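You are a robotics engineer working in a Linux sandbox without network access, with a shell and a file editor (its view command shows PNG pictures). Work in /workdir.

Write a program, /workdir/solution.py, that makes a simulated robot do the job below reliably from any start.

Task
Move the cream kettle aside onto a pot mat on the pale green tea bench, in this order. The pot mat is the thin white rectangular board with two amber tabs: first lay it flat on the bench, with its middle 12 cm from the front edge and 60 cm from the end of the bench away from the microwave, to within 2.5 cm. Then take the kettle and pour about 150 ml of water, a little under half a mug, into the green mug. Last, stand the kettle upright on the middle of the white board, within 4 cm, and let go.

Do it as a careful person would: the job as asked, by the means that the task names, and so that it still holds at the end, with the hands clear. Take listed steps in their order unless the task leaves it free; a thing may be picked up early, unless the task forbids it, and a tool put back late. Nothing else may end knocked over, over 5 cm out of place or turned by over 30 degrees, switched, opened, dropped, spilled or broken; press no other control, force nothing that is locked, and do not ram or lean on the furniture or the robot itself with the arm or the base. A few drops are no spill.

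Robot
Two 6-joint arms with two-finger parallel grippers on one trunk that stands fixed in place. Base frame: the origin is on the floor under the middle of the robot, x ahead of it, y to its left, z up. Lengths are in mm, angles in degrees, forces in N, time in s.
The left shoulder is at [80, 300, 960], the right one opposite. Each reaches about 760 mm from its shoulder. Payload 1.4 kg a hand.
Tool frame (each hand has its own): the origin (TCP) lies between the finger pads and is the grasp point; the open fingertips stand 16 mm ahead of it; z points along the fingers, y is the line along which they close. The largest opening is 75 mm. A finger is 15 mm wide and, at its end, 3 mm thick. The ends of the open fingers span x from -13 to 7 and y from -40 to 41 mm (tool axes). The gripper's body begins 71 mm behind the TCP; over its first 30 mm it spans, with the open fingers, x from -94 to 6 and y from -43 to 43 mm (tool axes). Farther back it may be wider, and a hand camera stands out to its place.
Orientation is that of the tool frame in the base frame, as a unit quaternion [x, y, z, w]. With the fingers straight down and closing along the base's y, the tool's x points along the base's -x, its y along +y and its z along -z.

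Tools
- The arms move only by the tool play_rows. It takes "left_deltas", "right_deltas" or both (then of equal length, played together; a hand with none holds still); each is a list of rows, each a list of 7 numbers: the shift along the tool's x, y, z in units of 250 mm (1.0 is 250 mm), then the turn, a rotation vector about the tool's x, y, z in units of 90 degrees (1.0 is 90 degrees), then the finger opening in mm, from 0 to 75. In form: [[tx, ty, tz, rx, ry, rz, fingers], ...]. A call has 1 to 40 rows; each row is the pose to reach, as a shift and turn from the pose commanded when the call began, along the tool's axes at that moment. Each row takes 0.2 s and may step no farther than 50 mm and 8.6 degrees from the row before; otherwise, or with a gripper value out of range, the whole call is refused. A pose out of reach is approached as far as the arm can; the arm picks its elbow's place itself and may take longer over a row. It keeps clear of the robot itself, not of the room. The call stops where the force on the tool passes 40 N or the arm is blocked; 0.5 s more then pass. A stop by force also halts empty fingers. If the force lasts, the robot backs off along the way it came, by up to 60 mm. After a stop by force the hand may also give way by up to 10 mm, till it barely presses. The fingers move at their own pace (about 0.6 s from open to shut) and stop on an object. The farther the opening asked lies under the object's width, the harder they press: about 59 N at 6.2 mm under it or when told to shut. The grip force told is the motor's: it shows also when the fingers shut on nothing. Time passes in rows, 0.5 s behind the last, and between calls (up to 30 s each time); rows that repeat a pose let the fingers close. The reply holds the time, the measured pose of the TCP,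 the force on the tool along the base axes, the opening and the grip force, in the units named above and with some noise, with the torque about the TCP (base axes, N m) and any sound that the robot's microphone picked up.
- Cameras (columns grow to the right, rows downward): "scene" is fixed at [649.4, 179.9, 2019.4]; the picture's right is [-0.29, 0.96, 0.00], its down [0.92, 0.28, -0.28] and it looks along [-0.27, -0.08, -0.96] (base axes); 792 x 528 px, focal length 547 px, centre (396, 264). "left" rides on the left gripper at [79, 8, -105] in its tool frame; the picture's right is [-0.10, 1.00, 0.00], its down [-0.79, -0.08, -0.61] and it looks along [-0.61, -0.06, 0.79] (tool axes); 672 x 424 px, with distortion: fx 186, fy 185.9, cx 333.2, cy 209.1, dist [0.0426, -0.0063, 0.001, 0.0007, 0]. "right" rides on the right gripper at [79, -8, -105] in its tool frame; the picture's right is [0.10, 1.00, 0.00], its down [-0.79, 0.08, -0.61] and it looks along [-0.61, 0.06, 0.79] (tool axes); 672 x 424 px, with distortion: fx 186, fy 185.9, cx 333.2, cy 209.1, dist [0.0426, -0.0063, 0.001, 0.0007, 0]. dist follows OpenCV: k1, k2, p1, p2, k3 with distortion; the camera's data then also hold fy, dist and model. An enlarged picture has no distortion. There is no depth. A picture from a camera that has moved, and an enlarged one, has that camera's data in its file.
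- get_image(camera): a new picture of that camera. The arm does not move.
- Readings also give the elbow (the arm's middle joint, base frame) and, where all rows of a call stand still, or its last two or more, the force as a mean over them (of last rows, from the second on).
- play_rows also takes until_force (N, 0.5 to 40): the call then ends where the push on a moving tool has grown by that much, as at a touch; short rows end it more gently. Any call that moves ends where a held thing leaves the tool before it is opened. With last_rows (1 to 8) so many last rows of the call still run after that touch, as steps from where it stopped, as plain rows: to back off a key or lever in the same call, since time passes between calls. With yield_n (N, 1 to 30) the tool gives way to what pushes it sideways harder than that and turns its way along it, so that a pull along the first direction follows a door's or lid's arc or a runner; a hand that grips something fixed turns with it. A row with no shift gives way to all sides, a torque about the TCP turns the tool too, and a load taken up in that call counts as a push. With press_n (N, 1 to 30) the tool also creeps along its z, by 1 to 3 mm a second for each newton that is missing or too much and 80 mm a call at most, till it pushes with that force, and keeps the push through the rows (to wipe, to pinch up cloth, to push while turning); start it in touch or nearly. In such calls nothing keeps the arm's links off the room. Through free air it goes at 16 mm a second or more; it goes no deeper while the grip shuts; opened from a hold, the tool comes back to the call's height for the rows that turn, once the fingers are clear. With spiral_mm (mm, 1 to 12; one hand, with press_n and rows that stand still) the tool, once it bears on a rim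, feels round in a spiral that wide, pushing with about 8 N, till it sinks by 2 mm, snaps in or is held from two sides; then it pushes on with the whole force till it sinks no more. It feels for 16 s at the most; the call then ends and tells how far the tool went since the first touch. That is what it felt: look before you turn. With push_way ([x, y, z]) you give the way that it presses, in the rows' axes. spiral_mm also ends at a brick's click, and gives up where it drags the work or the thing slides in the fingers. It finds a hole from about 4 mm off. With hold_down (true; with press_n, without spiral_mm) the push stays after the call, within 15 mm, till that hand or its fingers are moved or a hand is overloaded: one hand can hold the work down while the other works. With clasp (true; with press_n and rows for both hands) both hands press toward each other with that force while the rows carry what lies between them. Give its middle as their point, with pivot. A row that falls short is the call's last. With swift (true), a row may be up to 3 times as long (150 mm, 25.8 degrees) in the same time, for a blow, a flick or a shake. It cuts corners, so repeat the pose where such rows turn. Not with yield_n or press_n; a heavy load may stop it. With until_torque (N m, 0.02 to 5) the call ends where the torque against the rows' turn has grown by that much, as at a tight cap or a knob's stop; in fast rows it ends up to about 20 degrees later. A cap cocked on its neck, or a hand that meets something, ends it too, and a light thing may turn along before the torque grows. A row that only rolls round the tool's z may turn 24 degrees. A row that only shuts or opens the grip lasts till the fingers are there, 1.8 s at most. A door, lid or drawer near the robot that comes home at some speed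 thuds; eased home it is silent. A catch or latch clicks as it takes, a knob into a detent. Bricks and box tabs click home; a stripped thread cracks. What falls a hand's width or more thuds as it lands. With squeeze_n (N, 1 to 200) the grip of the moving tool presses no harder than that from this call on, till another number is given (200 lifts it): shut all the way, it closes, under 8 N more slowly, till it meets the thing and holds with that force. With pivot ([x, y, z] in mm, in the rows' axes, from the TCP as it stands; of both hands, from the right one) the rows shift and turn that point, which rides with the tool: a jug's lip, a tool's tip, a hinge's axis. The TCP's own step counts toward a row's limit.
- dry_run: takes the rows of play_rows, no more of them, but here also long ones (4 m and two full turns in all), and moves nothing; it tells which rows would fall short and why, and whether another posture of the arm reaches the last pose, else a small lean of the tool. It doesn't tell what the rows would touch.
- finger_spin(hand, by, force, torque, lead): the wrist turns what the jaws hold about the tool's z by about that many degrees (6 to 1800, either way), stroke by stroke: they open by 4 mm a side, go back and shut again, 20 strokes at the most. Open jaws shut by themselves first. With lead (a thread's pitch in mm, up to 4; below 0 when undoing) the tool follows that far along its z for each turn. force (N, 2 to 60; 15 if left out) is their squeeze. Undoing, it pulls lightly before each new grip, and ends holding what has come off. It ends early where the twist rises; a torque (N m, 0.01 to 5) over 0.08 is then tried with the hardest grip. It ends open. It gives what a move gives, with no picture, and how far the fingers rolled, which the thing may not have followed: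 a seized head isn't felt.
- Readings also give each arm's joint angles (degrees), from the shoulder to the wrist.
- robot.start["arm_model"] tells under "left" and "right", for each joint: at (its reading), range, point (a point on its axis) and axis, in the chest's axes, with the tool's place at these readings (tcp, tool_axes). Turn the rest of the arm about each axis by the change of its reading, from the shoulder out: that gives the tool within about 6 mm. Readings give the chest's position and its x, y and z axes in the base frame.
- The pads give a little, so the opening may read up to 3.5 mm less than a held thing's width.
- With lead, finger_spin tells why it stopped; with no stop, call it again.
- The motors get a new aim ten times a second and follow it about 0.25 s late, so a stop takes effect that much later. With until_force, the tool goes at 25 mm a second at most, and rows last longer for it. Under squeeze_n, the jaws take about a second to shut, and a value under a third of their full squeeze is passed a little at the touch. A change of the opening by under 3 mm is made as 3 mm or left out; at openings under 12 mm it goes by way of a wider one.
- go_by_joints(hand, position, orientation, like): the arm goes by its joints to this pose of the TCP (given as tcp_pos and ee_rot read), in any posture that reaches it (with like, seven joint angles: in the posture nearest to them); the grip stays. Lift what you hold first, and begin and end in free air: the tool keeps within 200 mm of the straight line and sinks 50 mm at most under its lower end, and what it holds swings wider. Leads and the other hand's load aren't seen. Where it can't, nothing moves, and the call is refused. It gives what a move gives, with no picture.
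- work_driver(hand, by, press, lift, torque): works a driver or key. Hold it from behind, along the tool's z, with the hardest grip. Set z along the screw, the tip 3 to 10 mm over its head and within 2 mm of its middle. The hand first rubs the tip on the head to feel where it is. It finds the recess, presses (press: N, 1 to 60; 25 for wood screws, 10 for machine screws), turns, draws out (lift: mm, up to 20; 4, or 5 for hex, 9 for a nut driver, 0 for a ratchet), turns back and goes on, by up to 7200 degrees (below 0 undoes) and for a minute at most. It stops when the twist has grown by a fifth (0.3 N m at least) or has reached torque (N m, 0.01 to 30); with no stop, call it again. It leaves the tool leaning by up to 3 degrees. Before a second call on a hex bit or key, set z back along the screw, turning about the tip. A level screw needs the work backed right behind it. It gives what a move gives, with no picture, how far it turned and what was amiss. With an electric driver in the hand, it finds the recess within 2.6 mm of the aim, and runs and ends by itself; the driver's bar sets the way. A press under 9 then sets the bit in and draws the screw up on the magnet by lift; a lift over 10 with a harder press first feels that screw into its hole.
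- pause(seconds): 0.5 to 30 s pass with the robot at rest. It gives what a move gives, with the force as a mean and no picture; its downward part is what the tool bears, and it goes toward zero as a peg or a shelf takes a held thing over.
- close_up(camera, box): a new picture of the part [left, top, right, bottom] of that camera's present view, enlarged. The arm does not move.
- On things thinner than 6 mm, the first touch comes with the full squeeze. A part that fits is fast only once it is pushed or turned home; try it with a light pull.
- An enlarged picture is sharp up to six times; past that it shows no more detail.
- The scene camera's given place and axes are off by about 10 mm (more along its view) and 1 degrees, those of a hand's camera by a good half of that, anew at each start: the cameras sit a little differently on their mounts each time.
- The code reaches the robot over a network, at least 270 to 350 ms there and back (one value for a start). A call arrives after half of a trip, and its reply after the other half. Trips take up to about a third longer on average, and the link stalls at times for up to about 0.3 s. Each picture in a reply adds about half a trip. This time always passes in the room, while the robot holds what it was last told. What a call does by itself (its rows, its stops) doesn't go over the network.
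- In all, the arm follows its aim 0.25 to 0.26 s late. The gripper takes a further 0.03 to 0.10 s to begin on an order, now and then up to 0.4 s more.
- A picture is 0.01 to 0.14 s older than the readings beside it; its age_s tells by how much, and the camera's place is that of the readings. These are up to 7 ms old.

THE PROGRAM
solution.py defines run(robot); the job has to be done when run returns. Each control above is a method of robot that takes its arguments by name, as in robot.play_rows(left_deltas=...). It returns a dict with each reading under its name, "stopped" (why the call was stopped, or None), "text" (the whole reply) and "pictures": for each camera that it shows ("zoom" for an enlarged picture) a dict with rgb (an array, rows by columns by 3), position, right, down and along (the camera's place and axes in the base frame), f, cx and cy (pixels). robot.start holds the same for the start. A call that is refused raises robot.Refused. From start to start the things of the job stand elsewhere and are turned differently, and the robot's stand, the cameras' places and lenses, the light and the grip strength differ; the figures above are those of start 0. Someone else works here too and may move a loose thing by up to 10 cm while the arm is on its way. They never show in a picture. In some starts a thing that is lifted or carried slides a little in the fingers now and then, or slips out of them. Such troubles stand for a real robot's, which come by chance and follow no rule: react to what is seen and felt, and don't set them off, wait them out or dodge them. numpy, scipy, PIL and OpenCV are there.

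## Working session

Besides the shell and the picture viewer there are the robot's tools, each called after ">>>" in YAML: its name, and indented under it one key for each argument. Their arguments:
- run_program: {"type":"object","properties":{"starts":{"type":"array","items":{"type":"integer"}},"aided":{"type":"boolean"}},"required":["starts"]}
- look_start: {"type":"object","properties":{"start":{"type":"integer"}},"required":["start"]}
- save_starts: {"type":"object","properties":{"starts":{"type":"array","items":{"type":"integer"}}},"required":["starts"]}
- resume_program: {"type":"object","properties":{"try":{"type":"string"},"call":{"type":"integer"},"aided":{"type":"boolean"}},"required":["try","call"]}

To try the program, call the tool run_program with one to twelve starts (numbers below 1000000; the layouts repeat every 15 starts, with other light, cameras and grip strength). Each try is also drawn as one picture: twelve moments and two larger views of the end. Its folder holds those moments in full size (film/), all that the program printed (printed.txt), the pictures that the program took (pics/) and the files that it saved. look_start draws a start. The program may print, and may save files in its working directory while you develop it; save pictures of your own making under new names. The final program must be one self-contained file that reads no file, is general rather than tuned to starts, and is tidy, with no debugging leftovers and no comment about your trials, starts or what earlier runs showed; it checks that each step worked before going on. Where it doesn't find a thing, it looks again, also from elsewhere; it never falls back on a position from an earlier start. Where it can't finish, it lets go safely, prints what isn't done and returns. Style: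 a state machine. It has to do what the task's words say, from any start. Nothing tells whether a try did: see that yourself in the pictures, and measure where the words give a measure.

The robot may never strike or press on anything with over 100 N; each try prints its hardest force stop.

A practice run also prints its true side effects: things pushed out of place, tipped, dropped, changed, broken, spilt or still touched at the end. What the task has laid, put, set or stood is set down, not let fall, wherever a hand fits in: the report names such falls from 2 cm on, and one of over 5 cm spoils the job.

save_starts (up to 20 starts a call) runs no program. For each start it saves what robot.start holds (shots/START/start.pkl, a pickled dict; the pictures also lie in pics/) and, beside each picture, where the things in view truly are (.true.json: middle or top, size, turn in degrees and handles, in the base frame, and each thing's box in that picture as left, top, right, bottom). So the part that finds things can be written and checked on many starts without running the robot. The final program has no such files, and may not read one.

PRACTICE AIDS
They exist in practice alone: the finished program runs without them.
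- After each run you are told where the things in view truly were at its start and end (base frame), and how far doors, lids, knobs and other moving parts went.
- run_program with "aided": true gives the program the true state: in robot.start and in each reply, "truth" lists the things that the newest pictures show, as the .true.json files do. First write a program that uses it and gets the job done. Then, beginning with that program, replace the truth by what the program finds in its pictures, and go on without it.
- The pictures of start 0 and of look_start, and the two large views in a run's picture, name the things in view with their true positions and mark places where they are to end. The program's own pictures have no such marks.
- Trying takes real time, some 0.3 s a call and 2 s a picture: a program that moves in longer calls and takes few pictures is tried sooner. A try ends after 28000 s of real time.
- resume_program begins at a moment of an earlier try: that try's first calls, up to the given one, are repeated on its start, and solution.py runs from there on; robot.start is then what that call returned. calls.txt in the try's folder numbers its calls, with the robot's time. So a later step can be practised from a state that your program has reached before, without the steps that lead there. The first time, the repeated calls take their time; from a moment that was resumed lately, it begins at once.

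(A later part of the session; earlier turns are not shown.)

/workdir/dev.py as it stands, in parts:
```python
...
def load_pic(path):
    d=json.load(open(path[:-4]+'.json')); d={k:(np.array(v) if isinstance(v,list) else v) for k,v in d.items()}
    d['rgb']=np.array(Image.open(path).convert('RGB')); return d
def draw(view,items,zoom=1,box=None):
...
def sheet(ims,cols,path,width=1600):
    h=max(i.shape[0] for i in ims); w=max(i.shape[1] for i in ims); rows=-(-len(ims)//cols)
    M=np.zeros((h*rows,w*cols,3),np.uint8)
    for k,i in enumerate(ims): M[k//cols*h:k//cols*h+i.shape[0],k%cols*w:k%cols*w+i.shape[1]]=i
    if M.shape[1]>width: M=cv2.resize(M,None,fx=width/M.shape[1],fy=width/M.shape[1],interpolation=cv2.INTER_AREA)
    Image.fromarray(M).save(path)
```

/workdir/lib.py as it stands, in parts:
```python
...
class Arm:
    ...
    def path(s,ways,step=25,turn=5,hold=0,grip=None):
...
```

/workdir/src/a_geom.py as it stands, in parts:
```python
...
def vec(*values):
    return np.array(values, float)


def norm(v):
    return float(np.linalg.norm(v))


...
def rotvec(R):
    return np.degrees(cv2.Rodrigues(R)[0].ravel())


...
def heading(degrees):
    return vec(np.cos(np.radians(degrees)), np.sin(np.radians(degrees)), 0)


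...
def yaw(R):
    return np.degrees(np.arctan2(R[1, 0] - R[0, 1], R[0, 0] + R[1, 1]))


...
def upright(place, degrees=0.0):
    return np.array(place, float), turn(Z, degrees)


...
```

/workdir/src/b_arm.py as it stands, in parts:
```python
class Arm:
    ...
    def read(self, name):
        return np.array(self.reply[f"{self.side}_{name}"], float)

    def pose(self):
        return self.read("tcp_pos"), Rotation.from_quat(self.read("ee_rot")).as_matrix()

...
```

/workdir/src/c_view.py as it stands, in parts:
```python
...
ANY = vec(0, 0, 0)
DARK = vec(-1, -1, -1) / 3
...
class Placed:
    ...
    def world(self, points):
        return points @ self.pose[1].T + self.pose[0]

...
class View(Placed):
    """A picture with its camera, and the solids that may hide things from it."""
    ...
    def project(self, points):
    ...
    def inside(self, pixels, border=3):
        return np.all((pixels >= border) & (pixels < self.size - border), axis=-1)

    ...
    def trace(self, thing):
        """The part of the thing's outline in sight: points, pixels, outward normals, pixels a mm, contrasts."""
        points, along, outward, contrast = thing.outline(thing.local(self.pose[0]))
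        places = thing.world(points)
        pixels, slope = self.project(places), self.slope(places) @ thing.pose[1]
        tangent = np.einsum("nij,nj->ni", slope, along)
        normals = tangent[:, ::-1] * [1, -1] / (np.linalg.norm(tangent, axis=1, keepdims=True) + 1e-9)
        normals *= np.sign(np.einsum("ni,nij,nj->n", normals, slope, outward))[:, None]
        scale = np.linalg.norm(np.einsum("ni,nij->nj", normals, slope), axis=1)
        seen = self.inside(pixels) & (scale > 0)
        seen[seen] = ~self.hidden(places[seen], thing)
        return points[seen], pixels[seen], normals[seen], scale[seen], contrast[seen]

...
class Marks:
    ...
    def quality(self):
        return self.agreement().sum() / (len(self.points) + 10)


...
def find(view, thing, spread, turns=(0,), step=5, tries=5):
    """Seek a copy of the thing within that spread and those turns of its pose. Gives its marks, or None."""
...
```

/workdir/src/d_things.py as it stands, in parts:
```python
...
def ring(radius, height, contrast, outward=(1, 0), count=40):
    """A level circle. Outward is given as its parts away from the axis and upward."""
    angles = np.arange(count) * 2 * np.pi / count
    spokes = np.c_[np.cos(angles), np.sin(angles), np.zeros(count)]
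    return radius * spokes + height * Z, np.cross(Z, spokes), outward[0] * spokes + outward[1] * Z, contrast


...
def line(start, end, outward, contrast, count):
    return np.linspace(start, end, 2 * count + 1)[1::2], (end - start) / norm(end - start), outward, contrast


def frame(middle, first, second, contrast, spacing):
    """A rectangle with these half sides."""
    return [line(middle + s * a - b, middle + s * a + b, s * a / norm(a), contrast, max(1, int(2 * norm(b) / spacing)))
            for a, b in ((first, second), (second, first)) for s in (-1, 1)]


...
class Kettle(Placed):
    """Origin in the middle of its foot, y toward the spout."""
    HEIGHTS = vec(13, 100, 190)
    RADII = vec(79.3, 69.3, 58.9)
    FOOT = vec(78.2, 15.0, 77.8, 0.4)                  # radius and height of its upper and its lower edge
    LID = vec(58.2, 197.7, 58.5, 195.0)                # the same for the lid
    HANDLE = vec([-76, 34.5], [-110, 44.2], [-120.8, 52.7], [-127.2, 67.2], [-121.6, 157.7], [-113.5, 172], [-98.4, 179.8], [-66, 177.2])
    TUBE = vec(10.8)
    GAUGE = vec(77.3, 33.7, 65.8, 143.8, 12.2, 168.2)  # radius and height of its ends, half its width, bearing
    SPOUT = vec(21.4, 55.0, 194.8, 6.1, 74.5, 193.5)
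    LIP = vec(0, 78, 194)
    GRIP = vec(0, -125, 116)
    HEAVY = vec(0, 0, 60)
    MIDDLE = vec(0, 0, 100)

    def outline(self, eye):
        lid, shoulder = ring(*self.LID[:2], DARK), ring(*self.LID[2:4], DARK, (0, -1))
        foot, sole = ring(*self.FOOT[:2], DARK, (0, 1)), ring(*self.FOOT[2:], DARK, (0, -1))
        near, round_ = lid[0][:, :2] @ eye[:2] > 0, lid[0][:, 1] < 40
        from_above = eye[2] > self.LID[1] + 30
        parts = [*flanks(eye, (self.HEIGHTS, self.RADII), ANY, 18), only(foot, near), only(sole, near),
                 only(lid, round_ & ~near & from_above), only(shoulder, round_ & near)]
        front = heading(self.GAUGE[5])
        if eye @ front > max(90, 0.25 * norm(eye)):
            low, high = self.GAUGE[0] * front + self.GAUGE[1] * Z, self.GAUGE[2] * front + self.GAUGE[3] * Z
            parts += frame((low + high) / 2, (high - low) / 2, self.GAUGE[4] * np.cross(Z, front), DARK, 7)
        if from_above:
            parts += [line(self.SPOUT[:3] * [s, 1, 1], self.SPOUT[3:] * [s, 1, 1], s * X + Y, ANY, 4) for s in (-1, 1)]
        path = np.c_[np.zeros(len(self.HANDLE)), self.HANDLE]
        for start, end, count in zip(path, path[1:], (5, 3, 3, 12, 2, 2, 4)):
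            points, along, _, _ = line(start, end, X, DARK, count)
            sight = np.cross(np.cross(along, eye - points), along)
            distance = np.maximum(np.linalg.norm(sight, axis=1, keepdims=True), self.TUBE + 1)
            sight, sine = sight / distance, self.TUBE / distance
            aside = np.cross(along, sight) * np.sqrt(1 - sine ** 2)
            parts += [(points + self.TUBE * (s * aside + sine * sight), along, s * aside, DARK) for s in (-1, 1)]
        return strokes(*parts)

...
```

View /workdir/runs/028_start4/film.png

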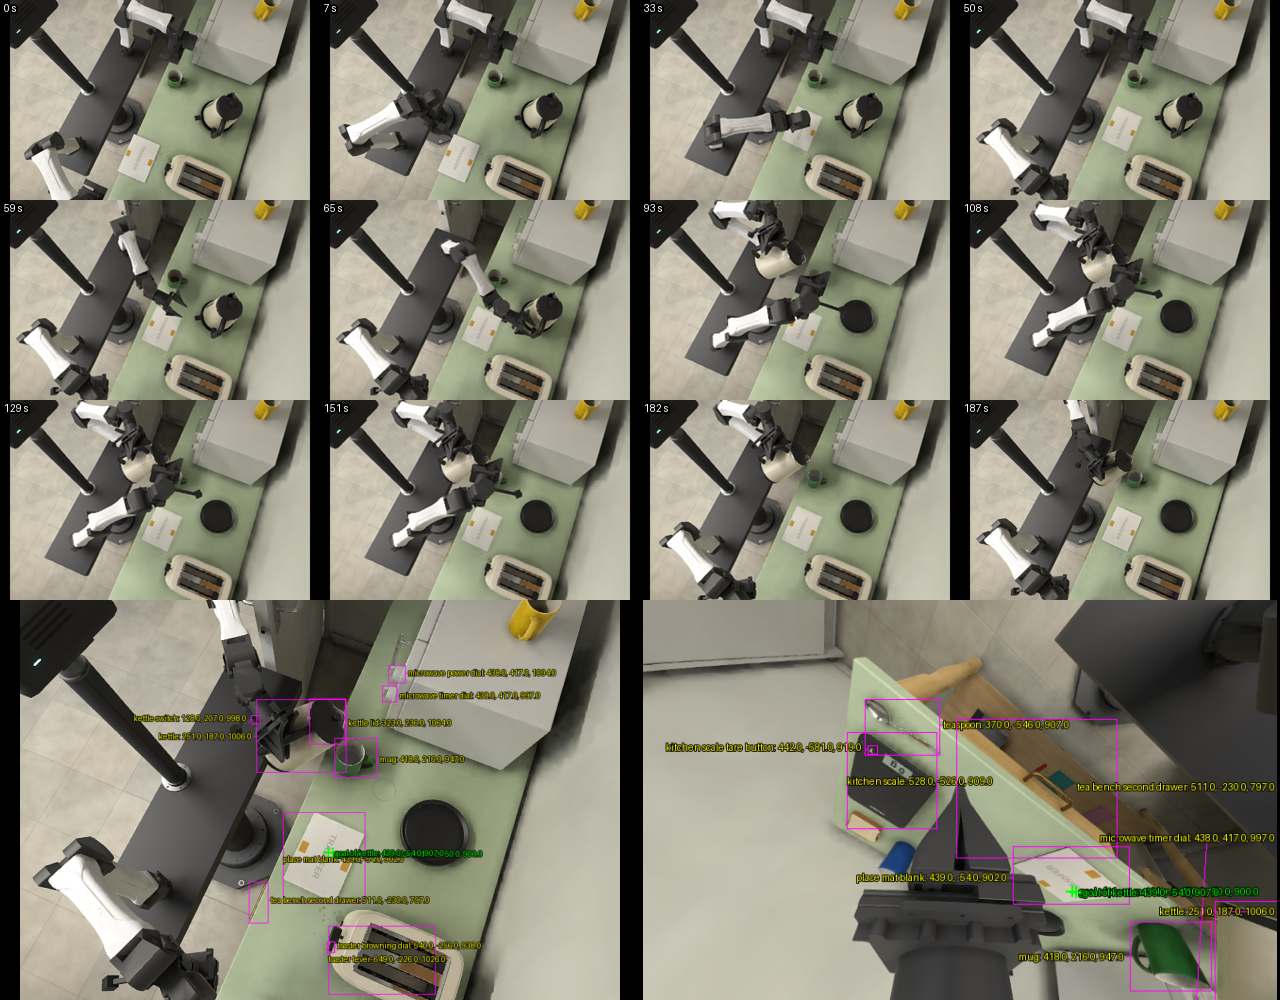

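```bash
cd /workdir && export OMP_NUM_THREADS=1 && cat > tmp/t23.py <<'E'
import sys; sys.path.insert(0,'/workdir')
from dev import *
ims=[]
for f,K in (('028_start11/pics/016_scene.png',118),('028_start0/pics/015_scene.png',218)):
    v=View(load_pic('/workdir/runs/'+f),(10,1))
    m=find(v,Kettle(upright((580,120,910)),(20,20,10,1,1,5)),(200,280,0),range(-60,61,10),step=6)
    t=find(v,Kettle(upright((688,K,916)),(20,20,10,1,1,5)),(30,30,0),step=6)
    for x in (m,t):
        print(x and (x.quality(),len(x.points),x.thing.pose[0],rotvec(x.thing.pose[1])))
        c=v.project(vec(688,K,1000)); ims.append(draw(v,[x],3,[c[0]-120,c[1]-100,c[0]+120,c[1]+100]))
sheet(ims,2,'/workdir/tmp/a.png',1300)
E
ls runs/028_start11/pics | tail -4; python3 tmp/t23.py; grep -n '' runs/028_start2/calls.txt | sed -n 4,11p | cut -c1-200
```

```text
018_right.json
018_right.png
021_scene.json
021_scene.png
4:4 17.9 s play_rows
5:5 18.2 s get_image
6:6 21.0 s play_rows
7:7 25.3 s play_rows
8:8 27.0 s play_rows
9:9 28.4 s play_rows
10:10 30.1 s play_rows
11:11 35.0 s play_rowsTraceback (most recent call last):
  File "/workdir/tmp/t23.py", line 5, in <module>
    v=View(load_pic('/workdir/runs/'+f),(10,1))
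           ~~~~~~~~^^^^^^^^^^^^^^^^^^^^
  File "/workdir/dev.py", line 36, in load_pic
    d=json.load(open(path[:-4]+'.json')); d={k:(np.array(v) if isinstance(v,list) else v) for k,v in d.items()}
                ~~~~^^^^^^^^^^^^^^^^^^^
FileNotFoundError: [Errno 2] No such file or directory: '/workdir/runs/028_start11/pics/016_scene.json'
```

View /workdir/tmp/a.png

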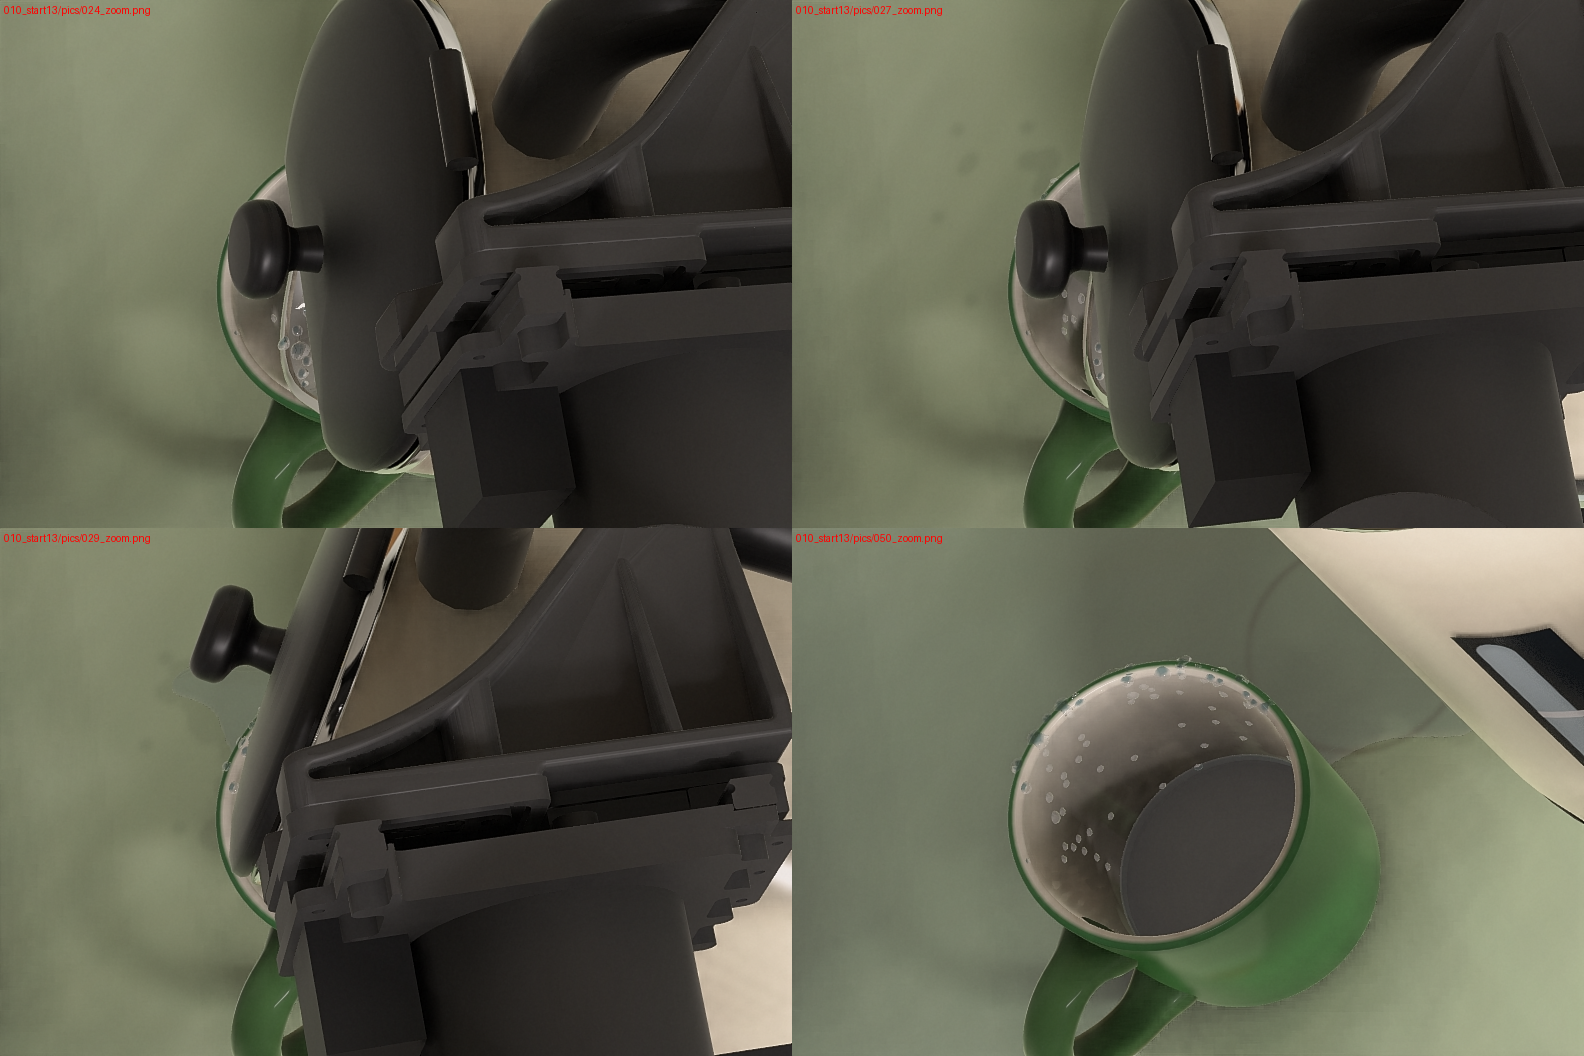

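```bash
cd /workdir && export OMP_NUM_THREADS=1 && ls runs/028_start0/pics | grep png | head -14 | tr '\n' ' '; sed -i 's#028_start11/pics/016_scene#028_start11/pics/021_scene#; s#028_start0/pics/015_scene#028_start0/pics/020_scene#' tmp/t23.py; rm tmp/a.png; python3 tmp/t23.py
```

```text
000_left.png 000_right.png 000_scene.png 003_scene.png 004_right.png 007_right.png 016_scene.png 017_right.png 020_scene.png 023_scene.png 024_left.png 026_scene.png 028_left.png 031_scene.png (np.float64(0.6393866070923518), 161, array([689. , 129.5, 954.2]), array([  0.3,   0.4, -59.3]))
(np.float64(0.5693178598215213), 162, array([690.6, 131.9, 935.6]), array([0.9, 0.1, 1.2]))
(np.float64(0.5086530524648045), 131, array([693.7, 208.3, 938.5]), array([-0.3,  0.7, -1.2]))
(np.float64(0.5589778760222294), 103, array([692.2, 225.6, 924.8]), array([ 2.6, -1.5, -0.4]))
```

View /workdir/tmp/a.png

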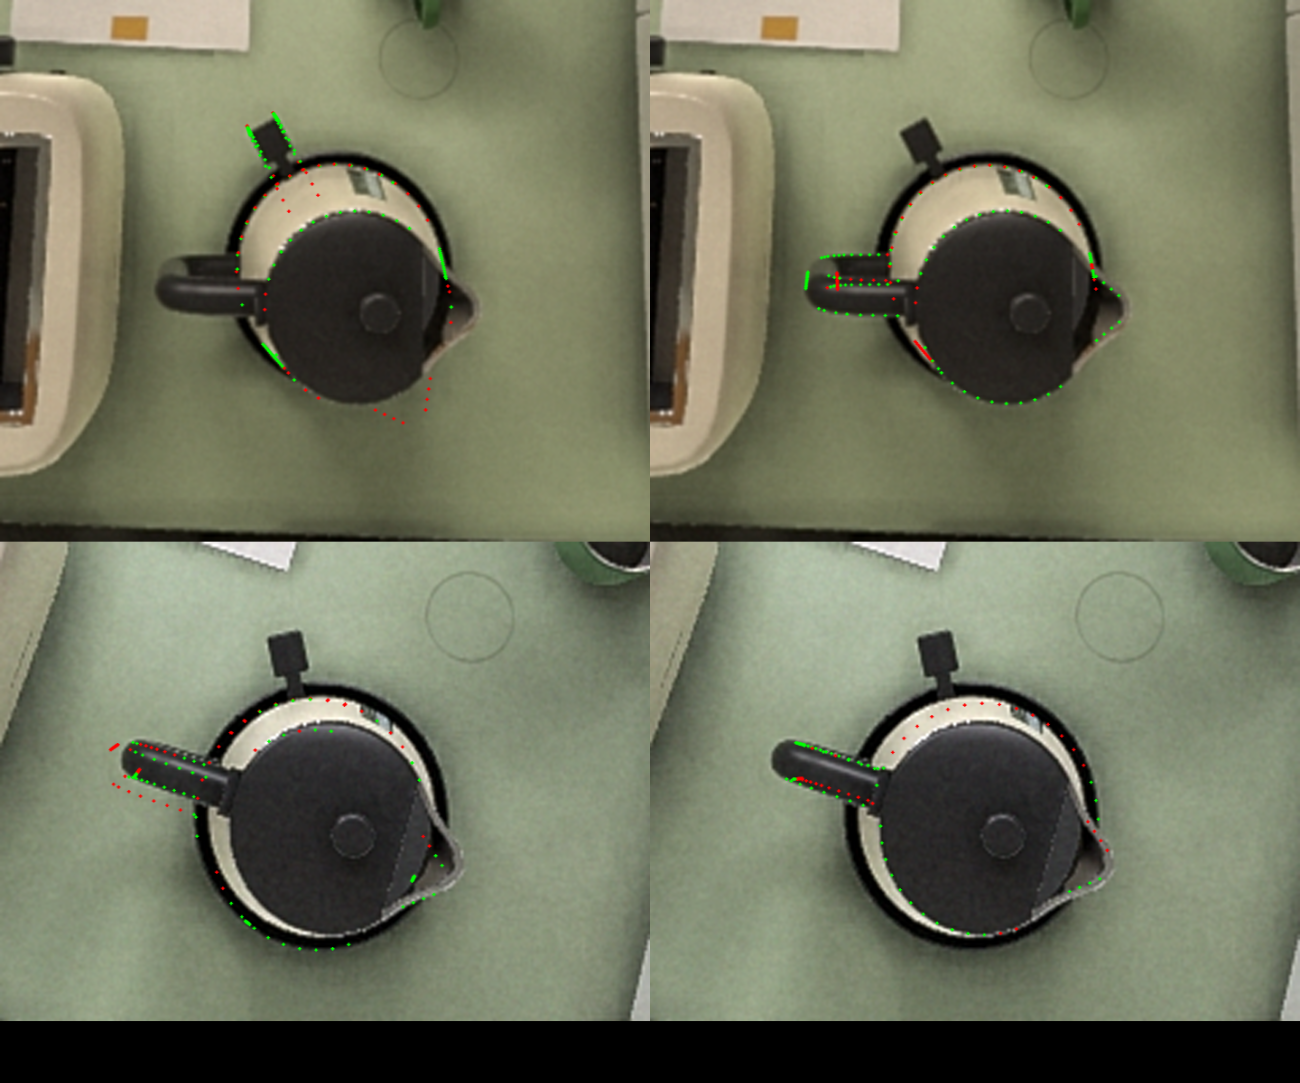

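```bash
cd /workdir && export OMP_NUM_THREADS=1 && python3 - <<'E'
p='src/c_view.py'; s=open(p).read()
s=s.replace('''        seen = self.inside(pixels) & (scale > 0)
''','''        seen = self.inside(pixels) & (np.linalg.norm(tangent, axis=1) > 0.25 * scale) & (scale > 0)
''')
open(p,'w').write(s)
p='src/d_things.py'; s=open(p).read()
s=s.replace('''ring(*self.LID[2:4], DARK, (0, -1))''','''ring(*self.LID[2:4], DARK, (1, -1))''').replace('''ring(*self.FOOT[:2], DARK, (0, 1)), ring(*self.FOOT[2:], DARK, (0, -1))''','''ring(*self.FOOT[:2], DARK, (-1, 1)), ring(*self.FOOT[2:], DARK, (1, -1))''')
s=s.replace('''    LIP = vec(0, 78, 194)
''','''    SWITCH = vec(113.0, 22.0, 14.0, 11.0, 209.5)       # radius and height of its middle, half its sides, bearing
    LIP = vec(0, 78, 194)
''')
s=s.replace('''            parts += [line(self.SPOUT[:3] * [s, 1, 1], self.SPOUT[3:] * [s, 1, 1], s * X + Y, ANY, 4) for s in (-1, 1)]
''','''            parts += [line(self.SPOUT[:3] * [s, 1, 1], self.SPOUT[3:] * [s, 1, 1], s * X + Y, ANY, 4) for s in (-1, 1)]
            out = heading(self.SWITCH[4])
            parts += frame(self.SWITCH[0] * out + self.SWITCH[1] * Z, self.SWITCH[2] * out, self.SWITCH[3] * np.cross(Z, out), DARK, 6)[1:]
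''')
open(p,'w').write(s)
E
cat > tmp/t24.py <<'E'
import sys; sys.path.insert(0,'/workdir')
from dev import *
from tmp.lay import LAY
from multiprocessing import Pool
cv2.setNumThreads(1)
F=[(i,f'/workdir/shots/{i}/pics/000_scene.png') for i in range(20)]+[(int(d.split('start')[1]),d+'/pics/000_scene.png') for d in sorted(glob.glob('/workdir/runs/026_*'))]
def one(a):
    i,f=a; by=LAY[i%15]['tea bench'][0]['top'][1]; K=vec(688,by+18,916)
    v=View(load_pic(f),(10,1)); D=(20,20,4,.7,.7,5); Kettle.LEAST_QUALITY=0
    m=find(v,Kettle(upright((580,120,912)),D),(200,280,0),range(-45,46,9),step=6)
    w=find(v,Kettle(upright(K),D),(40,40,0),(-70,-60,-50,-40,-30,30,40,50,60),step=6)
    c=v.project(m.thing.world(Kettle.MIDDLE))
    return f'{i} q {m.quality():.2f}/{len(m.points)} {m.thing.pose[0]-K} {rotvec(m.thing.pose[1])} wrong {w.quality():.2f} {yaw(w.thing.pose[1]):.0f}',draw(v,[m],3,[c[0]-100,c[1]-85,c[0]+100,c[1]+85])
R=Pool(2).map(one,F)
for l,_ in R: print(l)
sheet([R[i][1] for i in (0,11,2,3,8,14)],3,'/workdir/tmp/a.png',1500)
E
ls shots/0/pics; python3 tmp/t24.py
```

```text
000_left.json
000_left.png
000_left.true.json
000_right.json
000_right.png
000_right.true.json
000_scene.json
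000_scene.png
000_scene.true.json
0 q 0.68/86 [ 2.1 -3.6 -1.7] [-0.3 -0.6 -0.6] wrong 0.55 -60
1 q 0.68/116 [16.7 -4.6 -6.4] [ 0.  -0.7 -0.3] wrong 0.48 -59
2 q 0.71/145 [-13.   23.4   6.2] [0.6 0.6 0.3] wrong 0.58 37
3 q 0.80/220 [-12.1   8.5   5.3] [0.2 0.3 0.2] wrong 0.52 -63
4 q 0.70/180 [ -6.9 -15.3  -4.1] [-0.6  0.2  0.2] wrong 0.49 -57
5 q 0.69/120 [ 1.  -6.4  1.5] [-0.7 -0.3  0.2] wrong 0.52 -60
6 q 0.73/217 [  4.6 -15.3   8. ] [-0.2  0.1  0.1] wrong 0.49 -62
7 q 0.72/176 [ 19.8 -19.3  -3.1] [ 0.  -0.4 -0.5] wrong 0.52 -57
8 q 0.76/221 [ -6.3 -19.2  15.7] [-0.4 -0.   0.6] wrong 0.43 -32
9 q 0.72/126 [  0.3 -11.7   7.3] [-0.2  0.3  0.8] wrong 0.50 -60
10 q 0.64/150 [ 0.8  4.1 10.5] [-0.1 -0.5 -0.5] wrong 0.44 -58
11 q 0.66/119 [ 2.9 13.5  5.3] [0.5 0.5 1.6] wrong 0.53 -59
12 q 0.73/221 [-7.4  9.9 26.3] [0.7 0.2 0.6] wrong 0.43 -70
13 q 0.78/220 [-2.3  2.5 -0.1] [0.6 0.  0. ] wrong 0.44 -63
14 q 0.65/178 [ -3.  -15.2  14.3] [-0.2 -0.1 -0. ] wrong 0.44 29
15 q 0.73/168 [-2.6  8.5  7.9] [0.1 0.  1.4] wrong 0.57 -59
16 q 0.68/120 [-6.1 -8.9 -5.9] [-0.1 -0.3  0.4] wrong 0.52 -60
17 q 0.65/117 [-7.9 -1.7 -2.1] [0.2 0.4 0.5] wrong 0.46 -61
18 q 0.79/220 [-8.8 10.2 -9.4] [0.4 0.2 0.7] wrong 0.51 -63
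19 q 0.83/221 [-15.7   0.7  -3.7] [ 0.   0.2 -0.1] wrong 0.55 -62
30 q 0.71/178 [  3.7 -17.1   5.6] [-0.1 -0.3  0. ] wrong 0.54 -48
31 q 0.76/221 [ -2.9 -12.5  -1.8] [ 0.4  0.2 -0.3] wrong 0.46 -29
32 q 0.79/221 [ -7.  -28.7   1.9] [-0.7  0.4  0.1] wrong 0.49 -63
33 q 0.77/156 [-0.1 -5.1  8.9] [-0.2 -0.  -0.3] wrong 0.51 28
34 q 0.70/185 [-24.    7.1 -11. ] [0.7 1.2 0.2] wrong 0.53 -61
35 q 0.63/117 [-19.9   0.5   0.7] [-0.1  1.1 -0.6] wrong 0.44 -60
36 q 0.72/220 [-7.3  8.7  6.8] [0.6 0.6 0.1] wrong 0.46 -58
37 q 0.68/156 [4.7 5.2 9.9] [-0.2 -0.5  1.1] wrong 0.53 -58
38 q 0.71/120 [ 3.6 -7.1  8.2] [-0.2  0.4  0.1] wrong 0.48 -61
40 q 0.67/184 [-10.3 -34.   -4.2] [-1.  -0.2 -0.3] wrong 0.50 -58
42 q 0.67/181 [10.8 -9.6 22.7] [-0.3 -0.6  0.1] wrong 0.40 -53
44 q 0.72/182 [-7.4  1.  -6.5] [ 0.5 -0.2  0.6] wrong 0.48 -31
```

```bash
cd /workdir && ls && wc -l src/*.py && cat src/f_job.py
```

```text
__pycache__
build.py
dbg.py
dev.py
exp1.py
exp2.py
exp3.py
exp4.py
exp5.py
exp6.py
exp7.py
exp8.py
exp9.py
lib.py
mock.py
mont.py
pics
runs
shots
solution.py
src
start0
tmp
   93 src/a_geom.py
  130 src/b_arm.py
  239 src/c_view.py
  181 src/d_things.py
   70 src/e_eyes.py
  410 src/f_job.py
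 1123 total
TOP = 900.0                                            # height of the bench
MAT_GOAL = vec(120, 600, 0)                            # in the bench's frame
FULL_WEIGHT, WATER_WEIGHT = 13.5, 1.5
WANTED_LEVEL = Mug.FLOOR + 150e3 / (np.pi * (Mug.BORE + 0.4) ** 2)
LEVEL_PER_DEGREE = 6.0                                 # the rise in the mug for each further degree of tilt
OPENING = 52
HOLD_AXES = tool_axes(-4, 2, -4)                       # of the tool on the handle, in the kettle's frame

# Joint angles of the right arm: out of the way, and looking down on the bench.
AWAY = vec(-20, -11, 94, 79, 100, -50)
LOOKOUTS = vec([54, -11, 94, 79, 131, -110], [46, -11, 90, 79, 131, -100], [54, -11, 90, 79, 112, -110])

# Stances of the kettle at the mug: its tilt, and how far the lip is held back, aside and up.
WAITING = vec(52, 25, 65, 5)
ARRIVING = vec(52, 30, 60, 65)


def stance_pose(mug, bearing, stance):
    """The kettle's pose at the mug, with the lip as low as the rim and the bench allow."""
    angle, back, aside, up = stance
    height = max(Mug.LINING[1] + 22, 28 + Kettle.LIP[2] * np.cos(np.radians(angle))) + up
    axes = turn(Z, bearing) @ turn(X, -angle)
    return mug + turn(Z, bearing) @ vec(-aside, -back, height) - axes @ Kettle.LIP, axes


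def hand_pose(kettle, back=0.0, aside=0.0, up=0.0):
    """The tool's pose at the handle: held back from it, and aside toward the kettle's body."""
    return join(kettle, (Kettle.GRIP + (19 - back) * HOLD_AXES[:, 2] + vec(0, aside, up), HOLD_AXES))


def kettle_balls(pose):
    return pose[0] + vec(*[[x, y, z] for x, y in ((30, 0), (-30, 0), (0, 30), (0, -30)) for z in (35, 100, 170)]) @ pose[1].T


class Job:
    """The state machine. Each state is a method that gives the next state."""

    MOST_VISITS = {"survey": 9, "approach": 5, "line_up": 5, "aim": 40, "gauge": 30, "pour": 18, "hover": 6, "check": 4}

    def __init__(self, robot):
        self.robot = robot
        self.left, self.right = Arm(robot, "left"), Arm(robot, "right")
        self.eyes = Eyes(robot, (self.left, self.right))
        self.visits = Counter()
        self.goal = self.mat = self.kettle = self.mug = self.load = None
        self.bearing = self.peak = self.level = 0.0
        self.viewpoint = None
        self.to_do = ["lay the mat", "pour the water", "stand the kettle on the mat"]

    def run(self):
        state = self.survey
        while state:
            name = state.__name__
            self.visits[name] += 1
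            try:
                if self.visits[name] > self.MOST_VISITS.get(name, 9):
                    raise Trouble("it was tried too often")
                state = state()
            except Lost:
                state = self.recover
            except (Trouble, self.robot.Refused) as trouble:
                print(f"Step '{name}' failed: {trouble}.")
                state = None if name == "give_up" else self.give_up
        print("Not done: " + "; ".join(self.to_do) + "." if self.to_do else "All done.")

    def mark(self, step, done):
        self.to_do = [other for other in self.to_do if other != step] + [step] * (not done)

    # The mat

    def survey(self):
        """Measure where the mat lies on the bench."""
        for lookout in LOOKOUTS:
            self.turn_right_arm(lookout)
            scene, hand = self.eyes.look("scene"), self.eyes.look("right")
            sought = Mat(upright((480, -120, TOP)), (20, 20, 15, 3, 3, 5))
            mat_marks = find_in_all((scene, hand), sought, (200, 360, 0), range(-90, 90, 10))
            if not mat_marks or mat_marks[-1].view is not hand:
                continue
            self.mat = level(mat_marks[0].thing, TOP)
            sightings = [(self.mat, marks) for marks in fuse([(self.mat, marks) for marks in mat_marks])]
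            edges = find(hand, Bench(upright((350, -600, TOP)), (20, 20, 3, 1, 1, 3)), (120, 280, 0), range(-4, 5), step=6)
            if edges:
                break
        else:
            raise Trouble("the mat and the bench's end were not seen together")
        bench = level(edges.thing, TOP)
        sightings = [(marks.thing, marks) for marks in fuse(sightings + [(bench, edges)])]
        fuse(sightings + [(bench, snap(scene, copy(bench), (8, 5, 3)))])
        self.eyes.learn("scene", scene)
        self.goal = bench.world(MAT_GOAL)
        laid = norm(self.goal - self.mat.pose[0]) < 10 + 2 * self.visits["slide_mat"]
        self.mark("lay the mat", laid)
        if not laid:
            return self.slide_mat
        self.turn_right_arm(AWAY)
        return self.hover if self.load else self.find_kettle

    def slide_mat(self):
        """Put the shut fingers on the mat and slide it to its place."""
        arm, axes = self.right, tool_axes(35, 55)
        arm.load_at = 16 * Z

        def tip(place, height):
            return vec(*place[:2], TOP + Mat.THICK + height) - axes @ arm.load_at, axes

        shift = self.goal - self.mat.pose[0]
        shift *= 1 + 8 / norm(shift)                   # what the arm's give takes from it
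        start = self.mat.pose[0] - X * np.clip(self.mat.pose[0][0] - self.goal[0] + 80, -20, 15)
        above, miss = arm.solve(tip(start, 70), AWAY)
        if miss > 8 or not arm.swing(above):
            raise Trouble("the right arm does not get to the mat")
        if find(self.eyes.look("right"), Mat(self.mat.pose, (15, 15, 10, 3, 3, 4)), (25, 25, 0), (-5, 0, 5)):
            down = arm.solve_way(fill_in([arm.aim, tip(start, 30)], 20, 5) + fill_in([tip(start, 30), tip(start, 0)], 10, 5))
            arm.follow(down + down[-1:] * 3, weights=np.r_[np.zeros(len(down)), -2, -4, -6])
            end = arm.pose()[0] + shift
            corner = start + (shift * X if shift[0] < 0 else shift * Y)
            arm.go(tip(corner, 0), tip(start + shift, 0), step=14)
            for _ in range(3):
                short = (end - arm.pose()[0]) * (1 - Z)
                if norm(short) < 4:
                    break
                arm.go(moved(arm.aim, short), step=6)
            arm.follow([arm.joints()] * 3, weights=(-4, -2, 0))
            arm.go(moved(arm.aim, 50 * Z), step=15)
        return self.survey

    def turn_right_arm(self, q):
        """Bring the right arm to these joint angles. It takes and leaves the viewpoint's shape well out to the right."""
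        way = [q]
        if q is self.viewpoint:
            way.insert(0, np.r_[-10, q[1:]])
        elif self.viewpoint is not None:
            way, self.viewpoint = [np.r_[-10, self.viewpoint[1:]], AWAY, q], None
        elif not self.right.opening == 0:
            way.insert(0, AWAY)
        if not self.right.swing(*way, opening=0):
            raise Trouble("the right arm was stopped")

    # Taking the kettle

    def hunt(self, thing, spread, turns=(0,)):
        """Seek a thing with the scene camera, then with the hands' cameras from several places."""
        for camera, q in (("scene", AWAY), ("left", AWAY), *(("right", q) for q in LOOKOUTS), ("scene", AWAY)):
            self.turn_right_arm(q)
            marks = find(self.eyes.look(camera), thing, spread, turns, step=6)
            if marks:
                self.turn_right_arm(AWAY)
                return marks.thing
        raise Trouble(f"the {type(thing).__name__.lower()} was not found")

    def find_kettle(self):
        sought = Kettle(upright((580, 120, TOP + 10)), (20, 20, 10, 1, 1, 5))
        seen = self.hunt(sought, (200, 280, 0), range(-60, 61, 10))
        self.kettle = upright(seen.pose[0], yaw(seen.pose[1]))
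        far = hand_pose(self.kettle, 200, 25, 20)
        way = []
        if self.left.aim[1][2, 2] < -0.7:
            way = [(vec(330, 260, 1080), tool_axes(-10, 65)), (vec(420, far[0][1] + 70, 1130), tool_axes(-20, 30))]
        self.move(*way, far, opening=OPENING)
        return self.approach if self.mug is not None else self.find_mug

    def find_mug(self):
        seen = self.hunt(Mug(upright((480, 280, TOP)), (20, 20, 8, 1, 1, 0)), (200, 280, 0))
        self.mug = level(seen, TOP).pose[0]
        return self.approach

    def move(self, *poses, **options):
        if not self.left.go(*poses, **options):
            raise Trouble("the left arm was stopped")

    def see_kettle(self, spread):
        """Bring the kettle's pose up to date with the left hand's camera. Tells whether it was there."""
        marks = find(self.eyes.look("left"), Kettle(self.kettle, (15, 15, 15, 3, 3, 3)), (spread, spread, spread / 2))
        if marks:
            self.kettle = marks.thing.pose
        return marks is not None

    def approach(self):
        """Bring the fingers round the handle in stages, with a look after each."""
        for spread, back, aside in ((40, 110, 15), (15, 50, 10), (10, 0, 6)):
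            if not self.see_kettle(spread):
                self.move(hand_pose(self.kettle, 200, 25, 20))
                return self.find_kettle
            self.move(hand_pose(self.kettle, back, aside), step=14)
            self.left.settle(within=3 + back / 25)
        return self.grip

    def grip(self):
        """Shut the fingers, and see that they hold the handle."""
        self.left.hold(5, opening=0)
        if not 15 < self.left.read("finger_gap") < 28 or not self.see_kettle(10):
            self.let_go()
            return self.find_kettle
        self.load = Load(self.left, self.kettle)
        return self.lift

    def carry(self, poses, weights=None, **options):
        """Move the kettle through these poses, one a row."""
        arm = self.left
        arrived = arm.follow(arm.solve_way([self.load.tool_for(pose) for pose in poses]), weights, **options)
        if arm.read("finger_gap") < 12 or "left the tool" in (arm.reply["stopped"] or ""):
            raise Lost
        if not arrived:
            raise Trouble("the left arm was stopped with the kettle")

    def carry_to(self, *poses):
        self.carry(fill_in([self.load.aim(), *poses], 16, 3))

    def lift(self):
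        """Take up the weight, lift the kettle straight off, and bring it on without a halt where the arm sags most."""
        start = self.load.pose()
        poured = "pour the water" not in self.to_do
        self.choose_bearing()
        end = self.hover_pose() if poured else self.at_mug(ARRIVING)
        clear = moved(start, vec(-55, 10, 130))
        middle = between(clear, end, 0.5)
        middle[0][2] = TOP + 180
        way = fill_in([start, moved(start, 40 * Z)], 5, 5)
        way += fill_in([way[-1], moved(start, 68 * Z), moved(start, vec(-12, 4, 90)), clear], 15, 5)
        way += [between(a, b, share) for a, b in ((clear, middle), (middle, end)) for share in np.arange(1, 12) / 11]
        self.carry([start] * 3, (2, 4.5, 7))
        self.carry(way, np.minimum(FULL_WEIGHT - WATER_WEIGHT * poured, 9 + 1.5 * np.arange(len(way))))
        return self.hover if poured else self.line_up

    # Pouring

    def at_mug(self, stance):
        return stance_pose(self.mug, self.bearing, stance)

    def joints_at_mug(self, stance):
        q = vec(0, -20, 120, 0, 40, 60)
        return self.left.solve(self.load.tool_for(self.at_mug(stance)), q)[0]

    def choose_bearing(self):
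        """Pour toward the bearing at which the wrist is nearly straight, where the load bends it least."""
        for self.bearing in range(-20, -90, -2):
            if self.joints_at_mug(WAITING)[4] < 22:
                break

    def choose_viewpoint(self):
        """Joint angles of the right arm from which its camera sees into the mug, clear of the kettle and the left arm."""
        stances = ARRIVING, WAITING, (62, 5, 0, 0), (92, 5, 0, 0)
        obstacles = np.vstack([part for stance in stances
                               for part in (kettle_balls(self.at_mug(stance)), self.left.balls(self.joints_at_mug(stance)))])
        sights = np.r_[[self.mug + 65 * Z], kettle_balls(self.at_mug(WAITING))[[1, 2, 8]]]
        on_hand = join(undo(self.right.pose()), self.eyes.look("right").pose)

        def cost(q):
            balls, camera = self.right.balls(q), join(self.right.chain(q)[0], on_hand)
            rays = (sights - camera[0]) @ camera[1]
            u, v = rays[:, :2].T / np.maximum(rays[:, 2], 1)
            unseen = np.maximum(0, np.abs(u) - (1.25, 1.4, 1.4, 1.4)) + np.maximum(0, np.abs(v) - 0.8)
            behind_fingers = np.clip(np.minimum(np.minimum(0.35 + 0.85 * v, 0.75) - np.abs(u - 0.05), v + 0.2), 0, 1)
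            x, y, z = turn(Z, -self.bearing) @ (camera[0] - self.mug - Mug.LINING[1] * Z)
            steep, aside = np.degrees([np.arctan2(z, np.hypot(x, y)), np.arctan2(x, -y)])
            too_near = max(0, 150 - cdist(balls, obstacles).min()) + max(0, TOP + 270 - balls[4:, 2].min())
            return too_near + 60 * np.sum(unseen + behind_fingers) - min(steep, 58) - 0.25 * min(aside, 80) + 0.01 * norm((x, y, z))

        bounds = (10, 90), (0, 100), (20, 120), (-80, 80), (15, 165), (-110, 110)
        return differential_evolution(cost, bounds, popsize=10, maxiter=60, seed=self.visits["line_up"], polish=False).x

    def line_up(self):
        """Hold the kettle high beside the mug, and bring the right hand's camera over them."""
        self.turn_right_arm(AWAY)
        self.choose_bearing()
        self.carry_to(moved(self.load.aim(), Z * (self.at_mug(ARRIVING)[0][2] - self.load.aim()[0][2])), self.at_mug(ARRIVING))
        self.left.settle(within=6)
        self.viewpoint = self.choose_viewpoint()
        self.turn_right_arm(self.viewpoint)
        self.eyes.look("right")
        return self.aim

    def see_load(self, views, others=()):
        """Correct the held kettle's pose by these views, jointly with sightings of other things in them."""
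        kettle = Kettle(self.load.pose(), (20, 20, 20, 4, 4, 4))
        kettle_marks = find_in_all(views, kettle, (36, 36, 24))
        if kettle_marks:
            fuse([(kettle, marks) for marks in kettle_marks] + list(others))
            self.load.correct(kettle.pose)
        return kettle_marks

    def aim(self):
        """See the kettle and the mug together, and bring the kettle to wait beside the mug."""
        before = self.load.pose()
        middles = self.mug + 30 * Z, before[0] + before[1] @ Kettle.MIDDLE
        views = [self.eyes.zoom(camera, middles, 140) for camera in ("scene", "right")]
        for view in views:
            view.screens.append(Kettle(before, np.zeros(6)))
        sought = Mug(upright(self.mug), (20, 20, 12, 2, 2, 0))
        mug_marks = find_in_all(views, sought, (120, 120, 0))
        if not mug_marks:
            return self.line_up
        for view in views:
            view.screens.pop()
        mug = level(mug_marks[0].thing, TOP)
        kettle_marks = self.see_load(views, [(mug, marks) for marks in mug_marks])
        strayed, self.mug = norm(mug.pose[0] - self.mug), mug.pose[0]
        if self.peak:
            self.peak += tilt(self.load.pose()[1]) - tilt(before[1])
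        if strayed > 40 or not {marks.view for marks in mug_marks} & {marks.view for marks in kettle_marks}:
            return self.line_up
        distance, angle = apart(self.load.aim(), self.at_mug(WAITING))
        if distance > 15 or angle > 5:
            self.carry_to(self.at_mug(WAITING))
            return self.aim
        return self.gauge

    def gauge(self):
        """Read the level in the mug."""
        lines = []
        for camera in ("right", "scene"):
            view = self.eyes.zoom(camera, self.mug + 60 * Z, 75)
            view.screens.append(Kettle(self.load.pose(), np.zeros(6)))
            marks = find(view, Mug(upright(self.mug), (25, 25, 25, 3, 3, 0)), (40, 40, 0))
            steps = water_line(view, marks.thing) if marks else np.full(len(Mug.LEVELS), np.nan)
            if np.isfinite(steps[np.abs(Mug.LEVELS - WANTED_LEVEL + 3) < 12]).all():
                lines.append(Mug.LEVELS[np.nanargmax(steps)] if np.nanmax(steps) > 0.04 else 0.0)
                if lines[-1]:
                    break
        if not lines or max(lines) < self.level - 5:
            return self.line_up
        self.level = max(lines)
        if self.level < WANTED_LEVEL - 2.5:
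            return self.pour
        self.mark("pour the water", True)
        return self.bring_back

    def pour(self):
        """Tip the kettle over the mug for a moment, a little farther than the last time."""
        self.peak = self.peak + np.clip(0.85 * (WANTED_LEVEL - self.level) / LEVEL_PER_DEGREE - 0.15, 0, 3.5) if self.peak else 63.0
        if self.peak > 102:
            raise Trouble("no more water comes")
        angles = np.maximum(self.peak - vec(9, 9, 0, 0, 14, 14), WAITING[0])
        keys = np.array([WAITING, *[(angle, 5, 0, 0) for angle in angles], WAITING])
        rows = np.cumsum([0, 7, 1, 5, 8, 3, 1, 7])
        stances = np.array([np.interp(np.arange(rows[-1] + 1), rows, column) for column in keys.T]).T
        self.carry([self.at_mug(stance) for stance in stances])
        return self.aim

    # Setting down

    def hover_pose(self):
        return upright(self.mat.pose[0] + vec(-30, 0, 60))

    def bring_back(self):
        """Take the right arm away, and see that the mat is still in its place."""
        self.turn_right_arm(AWAY)
        return self.hover if self.see_mat(self.eyes.look("scene")) else self.survey

    def see_mat(self, view):
        marks = find(view, Mat(self.mat.pose, (15, 15, 0, 0, 0, 4)), (18, 18, 0), step=6)
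        return marks if marks and norm(marks.thing.pose[0] - self.goal) < 22 else None

    def hover(self):
        """Hold the kettle upright just over the middle of the mat."""
        way = fill_in([self.load.aim(), self.hover_pose()], 16, 3)
        self.carry(way, np.linspace(self.left.weight, FULL_WEIGHT - WATER_WEIGHT, len(way)))
        view = self.eyes.zoom("scene", self.mat.pose[0] + 100 * Z, 190)
        kettle = Kettle(self.load.pose(), (20, 20, 10, 4, 4, 4))
        marks = find(view, kettle, (36, 36, 0), step=6)
        if marks:
            self.load.correct(marks.thing.pose)
        return self.set_down

    def set_down(self):
        """Lower the kettle, hand its weight over to the mat, and let go."""
        arm, place = self.left, upright(self.mat.pose[0] - 4 * X, -10)
        way = fill_in([self.load.aim(), moved(place, 32 * Z)], 8, 2) + fill_in([moved(place, 32 * Z), place], 5, 2)
        self.carry(way + way[-1:] * 12, np.r_[np.full(len(way), arm.weight), np.linspace(arm.weight, 0, 12)])
        if arm.pose()[0][2] < arm.aim[0][2] - 35:
            raise Trouble("nothing bears the kettle")
        self.let_go()
        return self.check

    def let_go(self):
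        """Relax the arm where it is, open the fingers and draw them off the handle."""
        arm, self.load = self.left, None
        arm.trim = np.zeros(6)
        arm.follow([arm.joints()] * 3, np.zeros(3))
        place, axes = arm.pose()
        place = place + 5 * axes[:, 1]
        arm.go((place, axes), opening=OPENING, rest=4)
        self.move((place - 70 * axes[:, 2], axes), (place - 130 * axes[:, 2] + 40 * Z, axes), step=14)

    def check(self):
        """See that the kettle stands upright on the middle of the mat."""
        seen = self.hunt(Kettle(upright(self.mat.pose[0] + Mat.THICK * Z, -10), (20, 20, 4, 2, 2, 5)), (120, 120, 0), range(-30, 31, 10))
        stood = norm((seen.pose[0] - self.mat.pose[0])[:2]) < 30 and tilt(seen.pose[1]) < 8
        self.mark("stand the kettle on the mat", stood and "pour the water" not in self.to_do)
        return self.find_kettle if self.to_do else None

    # Mishaps

    def recover(self):
        """The kettle has slipped out: back off and take it anew."""
        self.left.weight = 0.0
        self.let_go()
        return self.find_kettle

    def give_up(self):
        """Stand the kettle down if it is in the hand, and take the hands away."""
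        self.turn_right_arm(AWAY)
        if self.load:
            self.carry_to(self.hover_pose())
            self.set_down()


def run(robot):
    Job(robot).run()
```

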